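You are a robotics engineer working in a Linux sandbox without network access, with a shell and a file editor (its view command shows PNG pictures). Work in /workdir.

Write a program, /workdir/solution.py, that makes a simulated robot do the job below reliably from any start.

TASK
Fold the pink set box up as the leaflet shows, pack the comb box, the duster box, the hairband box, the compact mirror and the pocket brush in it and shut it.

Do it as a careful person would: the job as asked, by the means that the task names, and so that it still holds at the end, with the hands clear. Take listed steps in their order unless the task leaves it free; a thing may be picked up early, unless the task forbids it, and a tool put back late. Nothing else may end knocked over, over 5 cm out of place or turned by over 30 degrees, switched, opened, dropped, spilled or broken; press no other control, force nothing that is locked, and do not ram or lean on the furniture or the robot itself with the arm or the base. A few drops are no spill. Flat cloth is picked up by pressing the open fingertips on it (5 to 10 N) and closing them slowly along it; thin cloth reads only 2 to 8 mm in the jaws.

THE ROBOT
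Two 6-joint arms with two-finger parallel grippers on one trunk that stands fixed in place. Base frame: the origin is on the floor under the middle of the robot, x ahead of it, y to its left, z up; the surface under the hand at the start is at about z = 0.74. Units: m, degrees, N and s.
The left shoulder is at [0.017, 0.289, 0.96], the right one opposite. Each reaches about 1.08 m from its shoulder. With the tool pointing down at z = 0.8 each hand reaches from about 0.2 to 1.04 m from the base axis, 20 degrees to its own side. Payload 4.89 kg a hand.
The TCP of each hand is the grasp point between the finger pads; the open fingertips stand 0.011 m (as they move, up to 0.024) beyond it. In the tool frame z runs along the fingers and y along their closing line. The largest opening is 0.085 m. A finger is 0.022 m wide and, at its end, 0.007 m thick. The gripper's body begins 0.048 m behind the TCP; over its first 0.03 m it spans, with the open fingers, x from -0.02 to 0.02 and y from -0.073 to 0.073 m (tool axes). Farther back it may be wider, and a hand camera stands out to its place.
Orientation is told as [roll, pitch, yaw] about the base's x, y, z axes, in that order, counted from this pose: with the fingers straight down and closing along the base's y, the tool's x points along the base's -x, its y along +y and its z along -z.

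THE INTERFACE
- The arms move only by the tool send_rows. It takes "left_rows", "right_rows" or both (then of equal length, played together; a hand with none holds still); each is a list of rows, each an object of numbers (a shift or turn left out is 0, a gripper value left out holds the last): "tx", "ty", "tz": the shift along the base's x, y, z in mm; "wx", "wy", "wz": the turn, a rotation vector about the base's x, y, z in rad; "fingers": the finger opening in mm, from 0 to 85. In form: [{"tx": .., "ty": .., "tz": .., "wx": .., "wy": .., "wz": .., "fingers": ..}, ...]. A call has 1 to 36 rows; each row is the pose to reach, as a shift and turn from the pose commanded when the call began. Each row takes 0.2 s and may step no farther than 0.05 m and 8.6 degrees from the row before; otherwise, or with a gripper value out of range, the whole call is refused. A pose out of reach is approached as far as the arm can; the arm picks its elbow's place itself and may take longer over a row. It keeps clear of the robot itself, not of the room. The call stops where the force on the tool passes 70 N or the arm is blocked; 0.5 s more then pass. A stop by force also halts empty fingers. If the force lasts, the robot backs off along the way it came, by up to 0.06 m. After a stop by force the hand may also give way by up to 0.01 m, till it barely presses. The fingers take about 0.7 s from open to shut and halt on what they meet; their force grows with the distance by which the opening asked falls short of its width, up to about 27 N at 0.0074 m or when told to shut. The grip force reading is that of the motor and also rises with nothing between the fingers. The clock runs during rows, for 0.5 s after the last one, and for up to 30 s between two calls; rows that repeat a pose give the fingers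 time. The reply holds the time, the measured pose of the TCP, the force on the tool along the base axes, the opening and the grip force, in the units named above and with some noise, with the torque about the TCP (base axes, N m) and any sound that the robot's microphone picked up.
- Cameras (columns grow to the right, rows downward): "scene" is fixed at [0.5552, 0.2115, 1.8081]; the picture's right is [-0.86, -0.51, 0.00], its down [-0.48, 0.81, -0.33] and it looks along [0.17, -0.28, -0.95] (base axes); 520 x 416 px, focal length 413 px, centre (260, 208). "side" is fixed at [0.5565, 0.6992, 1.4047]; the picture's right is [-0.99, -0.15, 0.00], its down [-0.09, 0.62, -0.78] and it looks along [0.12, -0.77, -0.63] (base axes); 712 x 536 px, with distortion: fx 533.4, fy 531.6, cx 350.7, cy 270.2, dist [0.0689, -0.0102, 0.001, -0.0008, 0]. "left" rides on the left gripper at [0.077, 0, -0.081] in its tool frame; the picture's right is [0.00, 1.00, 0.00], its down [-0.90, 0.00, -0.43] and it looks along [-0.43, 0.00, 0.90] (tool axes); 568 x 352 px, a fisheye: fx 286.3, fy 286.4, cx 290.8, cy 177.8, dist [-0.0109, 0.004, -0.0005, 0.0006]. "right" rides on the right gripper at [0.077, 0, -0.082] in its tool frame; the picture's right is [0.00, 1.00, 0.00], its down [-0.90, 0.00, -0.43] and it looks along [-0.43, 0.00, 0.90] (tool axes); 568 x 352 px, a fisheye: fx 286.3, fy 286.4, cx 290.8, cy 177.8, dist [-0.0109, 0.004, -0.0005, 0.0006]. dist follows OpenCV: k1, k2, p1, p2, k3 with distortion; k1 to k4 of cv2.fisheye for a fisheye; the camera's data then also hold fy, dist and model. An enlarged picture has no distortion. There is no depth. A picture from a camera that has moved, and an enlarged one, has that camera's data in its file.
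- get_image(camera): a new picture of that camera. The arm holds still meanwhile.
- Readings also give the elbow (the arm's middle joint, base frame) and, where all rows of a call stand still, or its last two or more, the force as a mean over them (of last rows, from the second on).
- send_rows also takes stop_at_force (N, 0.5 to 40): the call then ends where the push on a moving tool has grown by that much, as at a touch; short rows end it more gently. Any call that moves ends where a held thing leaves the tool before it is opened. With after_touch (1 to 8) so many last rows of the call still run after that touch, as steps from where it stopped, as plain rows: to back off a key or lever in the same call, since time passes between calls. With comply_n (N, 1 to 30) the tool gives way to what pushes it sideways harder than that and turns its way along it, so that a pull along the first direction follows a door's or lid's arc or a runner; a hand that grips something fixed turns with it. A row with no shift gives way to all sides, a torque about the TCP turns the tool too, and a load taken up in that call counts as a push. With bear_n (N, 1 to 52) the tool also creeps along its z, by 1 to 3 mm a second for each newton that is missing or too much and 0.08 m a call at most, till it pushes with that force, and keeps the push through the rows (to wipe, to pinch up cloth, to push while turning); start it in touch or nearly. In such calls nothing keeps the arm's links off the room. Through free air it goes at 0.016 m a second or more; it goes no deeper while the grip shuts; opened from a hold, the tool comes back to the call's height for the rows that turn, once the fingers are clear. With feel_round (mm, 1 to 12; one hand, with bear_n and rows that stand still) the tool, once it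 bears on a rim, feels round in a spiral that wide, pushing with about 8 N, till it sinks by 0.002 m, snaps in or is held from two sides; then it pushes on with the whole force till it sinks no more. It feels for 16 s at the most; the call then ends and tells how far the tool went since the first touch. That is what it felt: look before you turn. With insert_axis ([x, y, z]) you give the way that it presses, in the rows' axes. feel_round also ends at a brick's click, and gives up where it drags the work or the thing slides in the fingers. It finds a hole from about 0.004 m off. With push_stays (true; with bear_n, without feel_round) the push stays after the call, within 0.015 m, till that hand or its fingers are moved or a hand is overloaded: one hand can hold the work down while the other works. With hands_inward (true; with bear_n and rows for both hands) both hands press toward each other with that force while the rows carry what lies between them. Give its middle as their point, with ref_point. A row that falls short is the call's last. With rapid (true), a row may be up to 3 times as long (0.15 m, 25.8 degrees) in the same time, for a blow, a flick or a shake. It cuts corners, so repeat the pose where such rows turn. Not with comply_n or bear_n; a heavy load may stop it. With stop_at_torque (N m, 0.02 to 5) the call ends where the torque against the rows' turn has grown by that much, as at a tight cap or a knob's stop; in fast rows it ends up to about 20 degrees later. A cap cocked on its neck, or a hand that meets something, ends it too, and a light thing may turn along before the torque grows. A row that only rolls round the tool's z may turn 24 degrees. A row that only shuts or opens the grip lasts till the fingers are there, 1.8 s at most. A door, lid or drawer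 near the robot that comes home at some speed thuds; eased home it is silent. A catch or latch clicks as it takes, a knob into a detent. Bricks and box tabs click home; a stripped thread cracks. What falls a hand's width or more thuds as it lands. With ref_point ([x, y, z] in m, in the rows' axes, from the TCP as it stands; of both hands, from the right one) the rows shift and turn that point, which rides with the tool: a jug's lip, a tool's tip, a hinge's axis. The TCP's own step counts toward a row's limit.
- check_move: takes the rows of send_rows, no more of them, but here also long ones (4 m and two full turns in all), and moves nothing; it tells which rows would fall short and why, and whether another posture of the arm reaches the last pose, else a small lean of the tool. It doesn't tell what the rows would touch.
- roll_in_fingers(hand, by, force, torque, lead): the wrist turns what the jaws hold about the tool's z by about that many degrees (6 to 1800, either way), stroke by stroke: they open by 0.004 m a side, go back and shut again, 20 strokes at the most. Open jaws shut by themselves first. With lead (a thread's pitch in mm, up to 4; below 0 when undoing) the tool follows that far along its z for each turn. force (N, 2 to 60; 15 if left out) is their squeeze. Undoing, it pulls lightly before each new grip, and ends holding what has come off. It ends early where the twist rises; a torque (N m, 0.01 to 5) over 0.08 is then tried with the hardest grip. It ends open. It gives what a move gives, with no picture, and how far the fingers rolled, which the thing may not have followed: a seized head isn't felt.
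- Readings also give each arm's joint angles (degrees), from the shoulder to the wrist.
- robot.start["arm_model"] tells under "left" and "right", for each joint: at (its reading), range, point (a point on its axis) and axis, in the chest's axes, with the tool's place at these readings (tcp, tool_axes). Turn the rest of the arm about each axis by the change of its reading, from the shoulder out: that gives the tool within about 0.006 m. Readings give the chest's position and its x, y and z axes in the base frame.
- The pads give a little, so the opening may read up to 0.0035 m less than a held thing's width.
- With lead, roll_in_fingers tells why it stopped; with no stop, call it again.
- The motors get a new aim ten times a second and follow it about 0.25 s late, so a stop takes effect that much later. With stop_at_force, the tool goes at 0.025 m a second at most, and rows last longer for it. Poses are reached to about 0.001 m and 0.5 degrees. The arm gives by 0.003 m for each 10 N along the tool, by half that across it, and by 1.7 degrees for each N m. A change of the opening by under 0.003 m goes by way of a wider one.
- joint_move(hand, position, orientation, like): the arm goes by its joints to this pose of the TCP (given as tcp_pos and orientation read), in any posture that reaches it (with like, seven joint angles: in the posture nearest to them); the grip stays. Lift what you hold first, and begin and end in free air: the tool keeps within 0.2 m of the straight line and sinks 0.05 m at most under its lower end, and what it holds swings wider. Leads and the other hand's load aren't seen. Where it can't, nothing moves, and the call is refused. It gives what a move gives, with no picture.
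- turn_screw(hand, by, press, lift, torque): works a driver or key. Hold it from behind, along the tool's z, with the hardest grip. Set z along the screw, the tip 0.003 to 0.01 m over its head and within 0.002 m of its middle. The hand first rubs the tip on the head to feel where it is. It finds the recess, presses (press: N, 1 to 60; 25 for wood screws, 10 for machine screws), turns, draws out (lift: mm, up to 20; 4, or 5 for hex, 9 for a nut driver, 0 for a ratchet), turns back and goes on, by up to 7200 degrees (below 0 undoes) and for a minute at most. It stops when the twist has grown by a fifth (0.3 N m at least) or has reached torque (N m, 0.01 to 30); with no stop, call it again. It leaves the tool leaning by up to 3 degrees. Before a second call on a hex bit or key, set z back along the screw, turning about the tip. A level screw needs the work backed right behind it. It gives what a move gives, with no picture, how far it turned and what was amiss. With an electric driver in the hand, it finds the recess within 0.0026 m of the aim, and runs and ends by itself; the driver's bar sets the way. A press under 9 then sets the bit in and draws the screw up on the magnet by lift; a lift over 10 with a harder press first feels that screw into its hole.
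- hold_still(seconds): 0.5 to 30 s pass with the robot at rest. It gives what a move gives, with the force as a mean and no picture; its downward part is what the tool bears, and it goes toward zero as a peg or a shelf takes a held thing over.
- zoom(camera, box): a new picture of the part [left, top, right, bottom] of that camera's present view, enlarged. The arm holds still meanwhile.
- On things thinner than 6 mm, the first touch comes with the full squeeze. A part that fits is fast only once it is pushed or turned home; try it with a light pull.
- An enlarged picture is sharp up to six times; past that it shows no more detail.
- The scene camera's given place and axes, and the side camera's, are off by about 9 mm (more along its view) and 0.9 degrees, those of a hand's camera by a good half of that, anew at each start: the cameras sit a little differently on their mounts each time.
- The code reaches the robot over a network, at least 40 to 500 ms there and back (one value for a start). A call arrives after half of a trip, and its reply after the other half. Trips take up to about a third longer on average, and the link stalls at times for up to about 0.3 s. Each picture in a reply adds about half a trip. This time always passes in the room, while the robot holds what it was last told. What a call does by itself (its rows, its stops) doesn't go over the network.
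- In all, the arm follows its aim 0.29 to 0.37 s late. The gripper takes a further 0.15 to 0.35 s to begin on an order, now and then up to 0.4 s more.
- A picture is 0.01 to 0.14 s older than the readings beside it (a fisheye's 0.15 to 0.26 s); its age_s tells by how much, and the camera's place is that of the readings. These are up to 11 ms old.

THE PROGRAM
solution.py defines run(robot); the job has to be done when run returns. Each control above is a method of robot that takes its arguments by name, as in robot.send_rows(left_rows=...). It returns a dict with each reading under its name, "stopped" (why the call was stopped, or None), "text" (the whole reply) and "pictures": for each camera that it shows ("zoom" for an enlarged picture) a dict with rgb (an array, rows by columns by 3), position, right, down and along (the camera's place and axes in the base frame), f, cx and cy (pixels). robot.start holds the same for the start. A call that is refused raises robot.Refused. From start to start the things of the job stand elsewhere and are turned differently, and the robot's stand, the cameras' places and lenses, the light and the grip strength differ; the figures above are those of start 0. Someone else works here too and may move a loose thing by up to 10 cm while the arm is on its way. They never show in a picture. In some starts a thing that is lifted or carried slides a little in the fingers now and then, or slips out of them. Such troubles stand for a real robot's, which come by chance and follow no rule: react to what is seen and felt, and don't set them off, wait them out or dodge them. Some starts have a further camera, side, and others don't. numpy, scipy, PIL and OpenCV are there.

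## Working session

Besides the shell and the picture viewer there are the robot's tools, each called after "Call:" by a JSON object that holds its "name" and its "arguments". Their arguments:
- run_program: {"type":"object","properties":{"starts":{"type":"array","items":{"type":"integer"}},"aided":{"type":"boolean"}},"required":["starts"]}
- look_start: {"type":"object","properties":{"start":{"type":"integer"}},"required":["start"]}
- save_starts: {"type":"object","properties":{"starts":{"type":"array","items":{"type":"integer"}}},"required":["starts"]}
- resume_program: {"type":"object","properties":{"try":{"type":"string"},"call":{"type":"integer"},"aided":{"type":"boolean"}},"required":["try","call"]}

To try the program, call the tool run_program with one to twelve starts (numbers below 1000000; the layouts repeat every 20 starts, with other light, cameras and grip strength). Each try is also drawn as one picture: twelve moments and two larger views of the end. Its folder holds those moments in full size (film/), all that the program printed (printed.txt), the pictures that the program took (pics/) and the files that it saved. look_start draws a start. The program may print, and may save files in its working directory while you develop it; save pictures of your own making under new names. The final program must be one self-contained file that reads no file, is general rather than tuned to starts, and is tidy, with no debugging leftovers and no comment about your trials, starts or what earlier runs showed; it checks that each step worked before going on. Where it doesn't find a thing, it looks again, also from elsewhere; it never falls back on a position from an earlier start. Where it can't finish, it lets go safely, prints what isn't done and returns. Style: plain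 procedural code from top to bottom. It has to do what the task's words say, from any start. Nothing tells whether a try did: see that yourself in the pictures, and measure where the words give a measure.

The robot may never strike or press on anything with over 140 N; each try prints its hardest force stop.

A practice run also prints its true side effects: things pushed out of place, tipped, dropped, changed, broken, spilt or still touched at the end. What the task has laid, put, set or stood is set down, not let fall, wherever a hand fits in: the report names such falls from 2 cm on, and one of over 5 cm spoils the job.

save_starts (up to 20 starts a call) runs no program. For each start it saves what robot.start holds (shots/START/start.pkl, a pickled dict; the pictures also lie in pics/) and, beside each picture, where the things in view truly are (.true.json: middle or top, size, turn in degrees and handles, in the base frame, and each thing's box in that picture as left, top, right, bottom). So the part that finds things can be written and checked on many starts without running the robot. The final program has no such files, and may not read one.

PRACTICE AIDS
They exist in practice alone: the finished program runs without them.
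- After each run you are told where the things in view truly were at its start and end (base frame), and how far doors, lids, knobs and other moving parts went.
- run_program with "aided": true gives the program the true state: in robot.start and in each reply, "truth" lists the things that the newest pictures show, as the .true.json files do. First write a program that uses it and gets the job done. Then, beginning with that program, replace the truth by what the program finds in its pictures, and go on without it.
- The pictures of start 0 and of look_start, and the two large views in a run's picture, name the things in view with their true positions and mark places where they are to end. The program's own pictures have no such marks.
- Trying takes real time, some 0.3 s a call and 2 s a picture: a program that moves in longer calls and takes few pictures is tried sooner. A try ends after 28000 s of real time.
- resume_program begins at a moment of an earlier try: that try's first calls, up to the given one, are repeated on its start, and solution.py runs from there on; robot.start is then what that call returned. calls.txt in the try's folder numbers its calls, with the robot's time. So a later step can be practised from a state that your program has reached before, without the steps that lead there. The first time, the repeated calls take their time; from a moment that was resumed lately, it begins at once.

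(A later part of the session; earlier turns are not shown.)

View /workdir/dev/ends057.png

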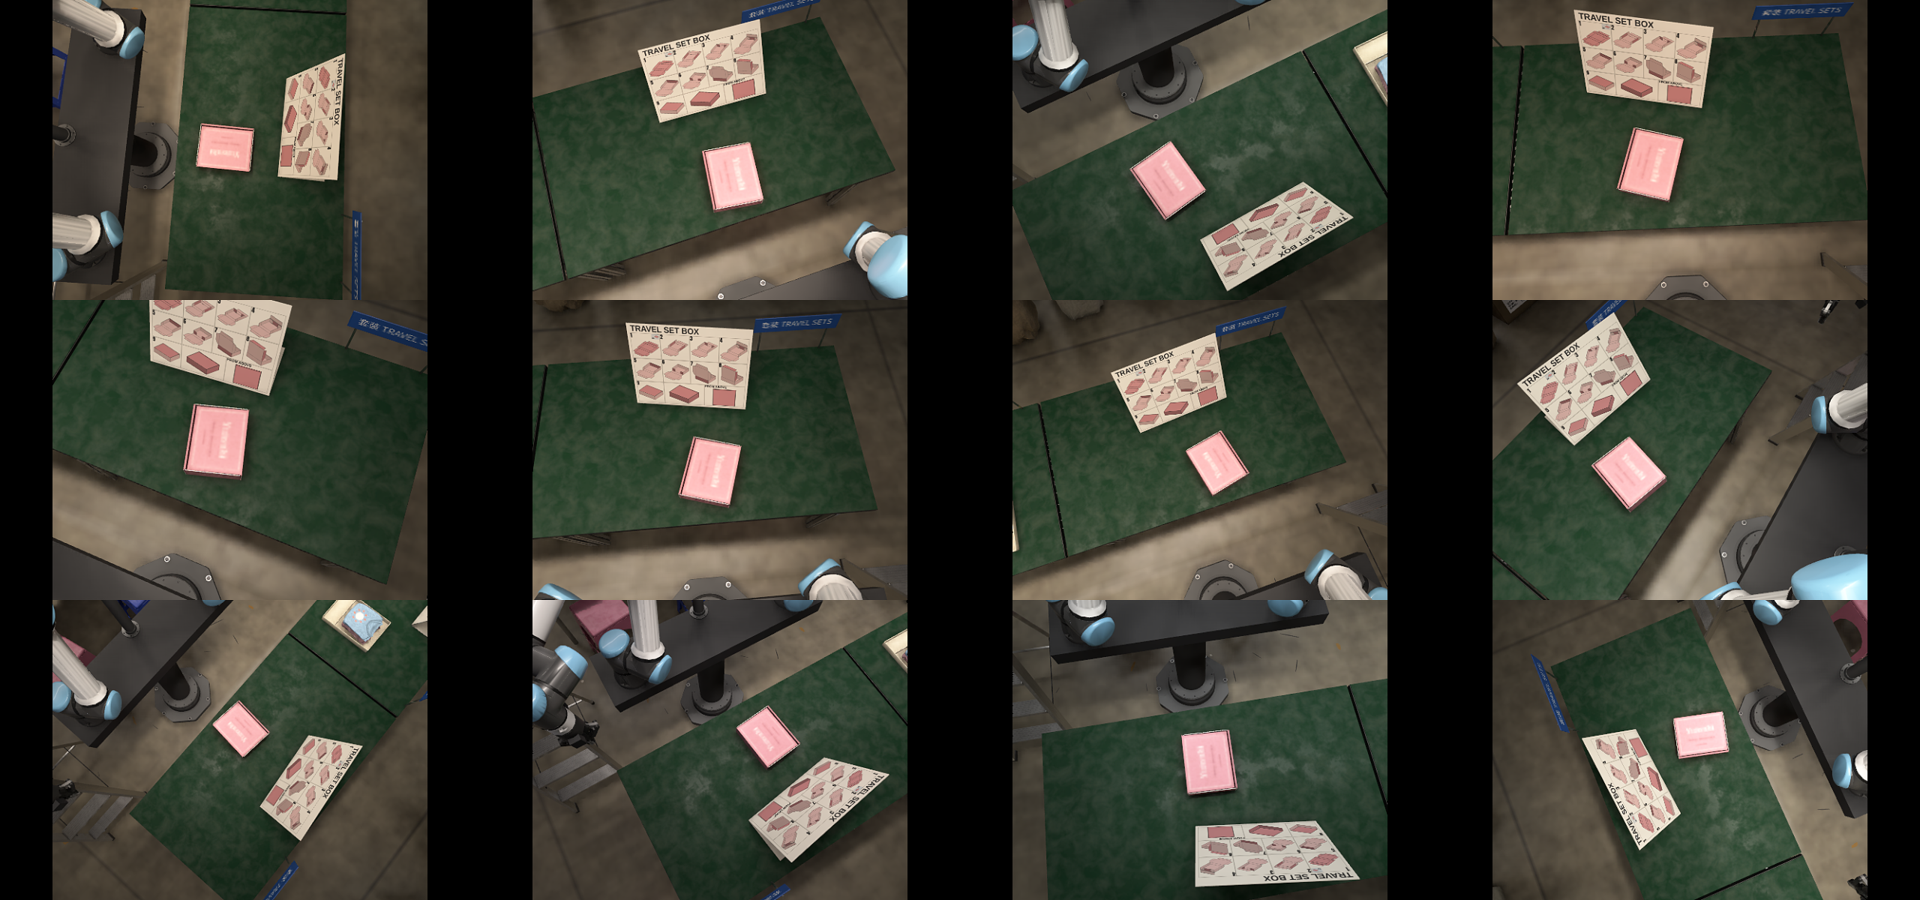

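View /workdir/dev/last057.png

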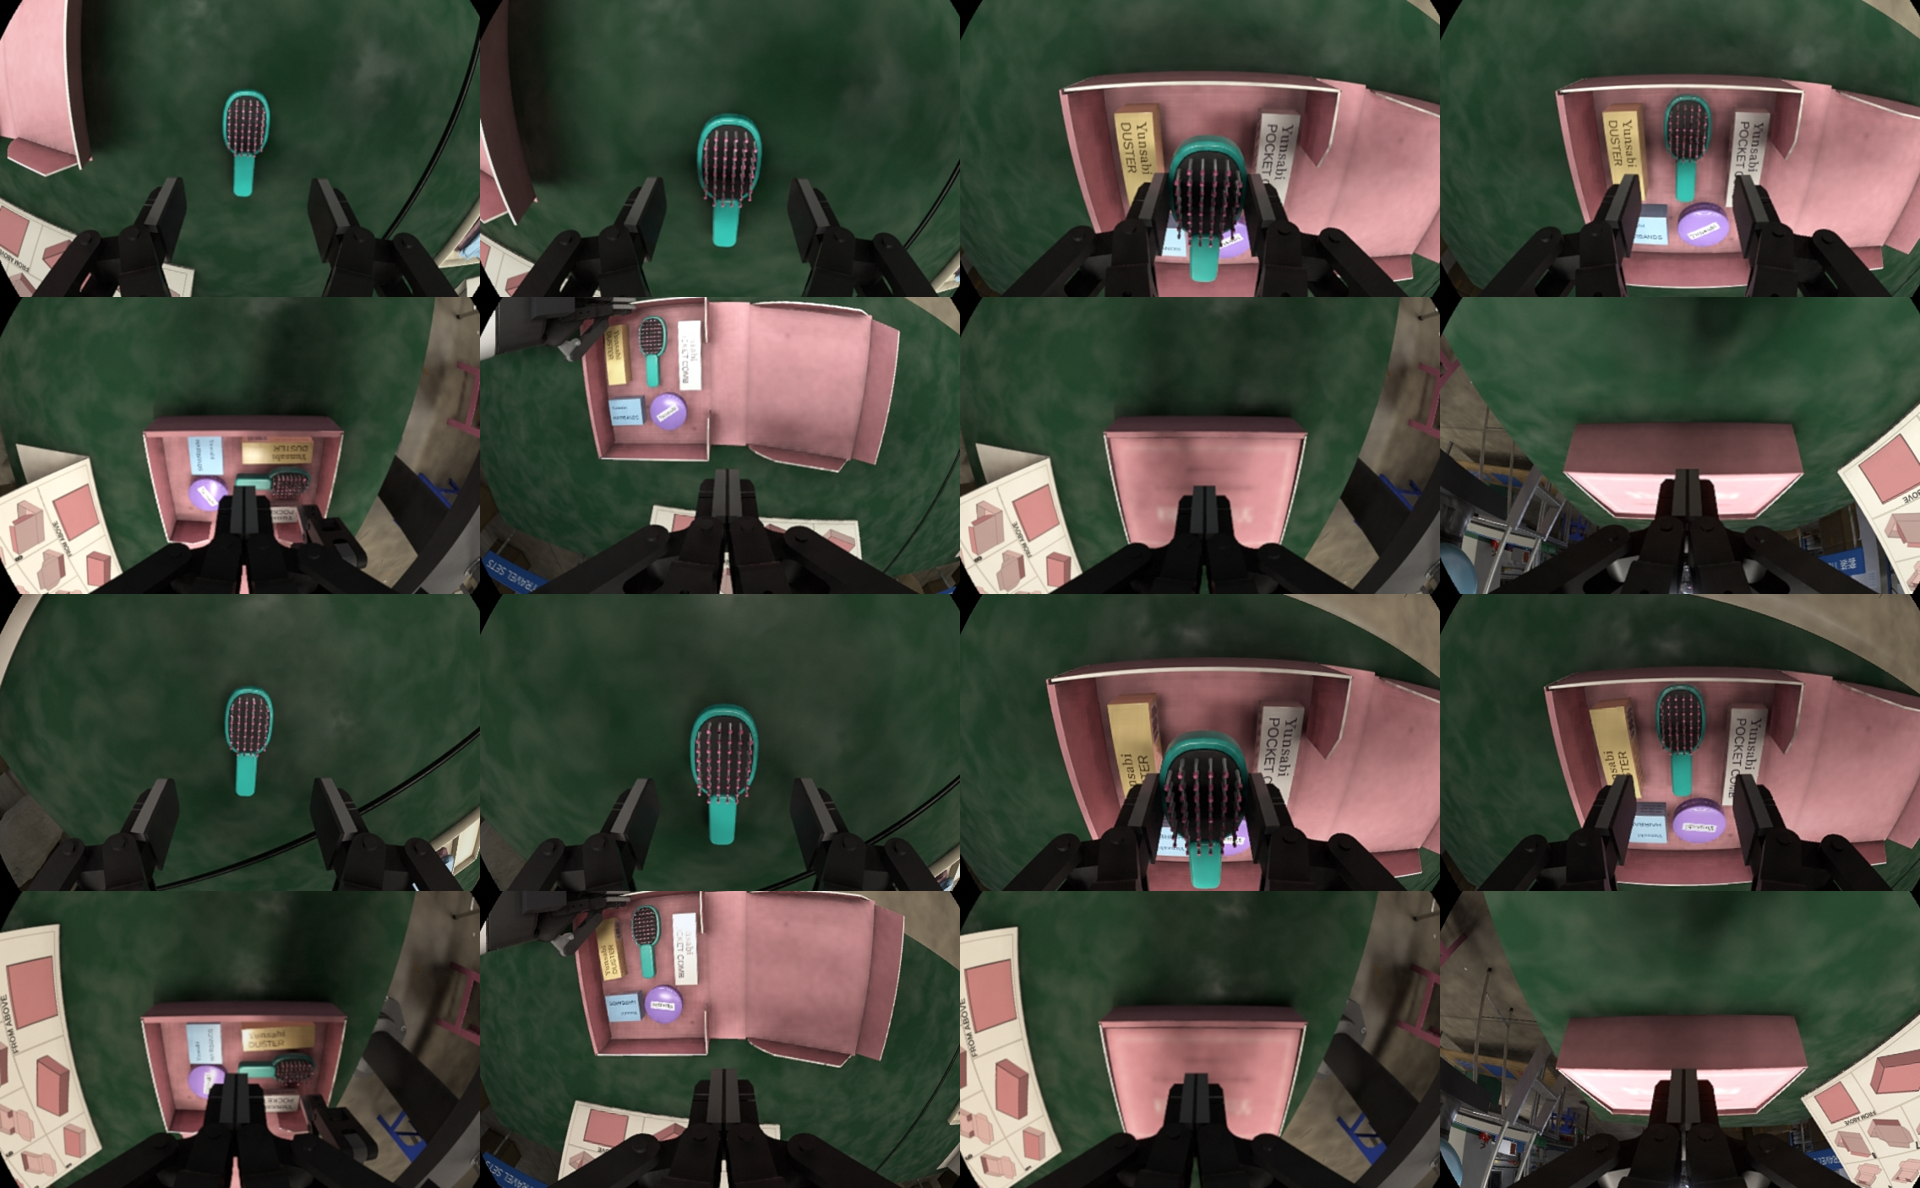

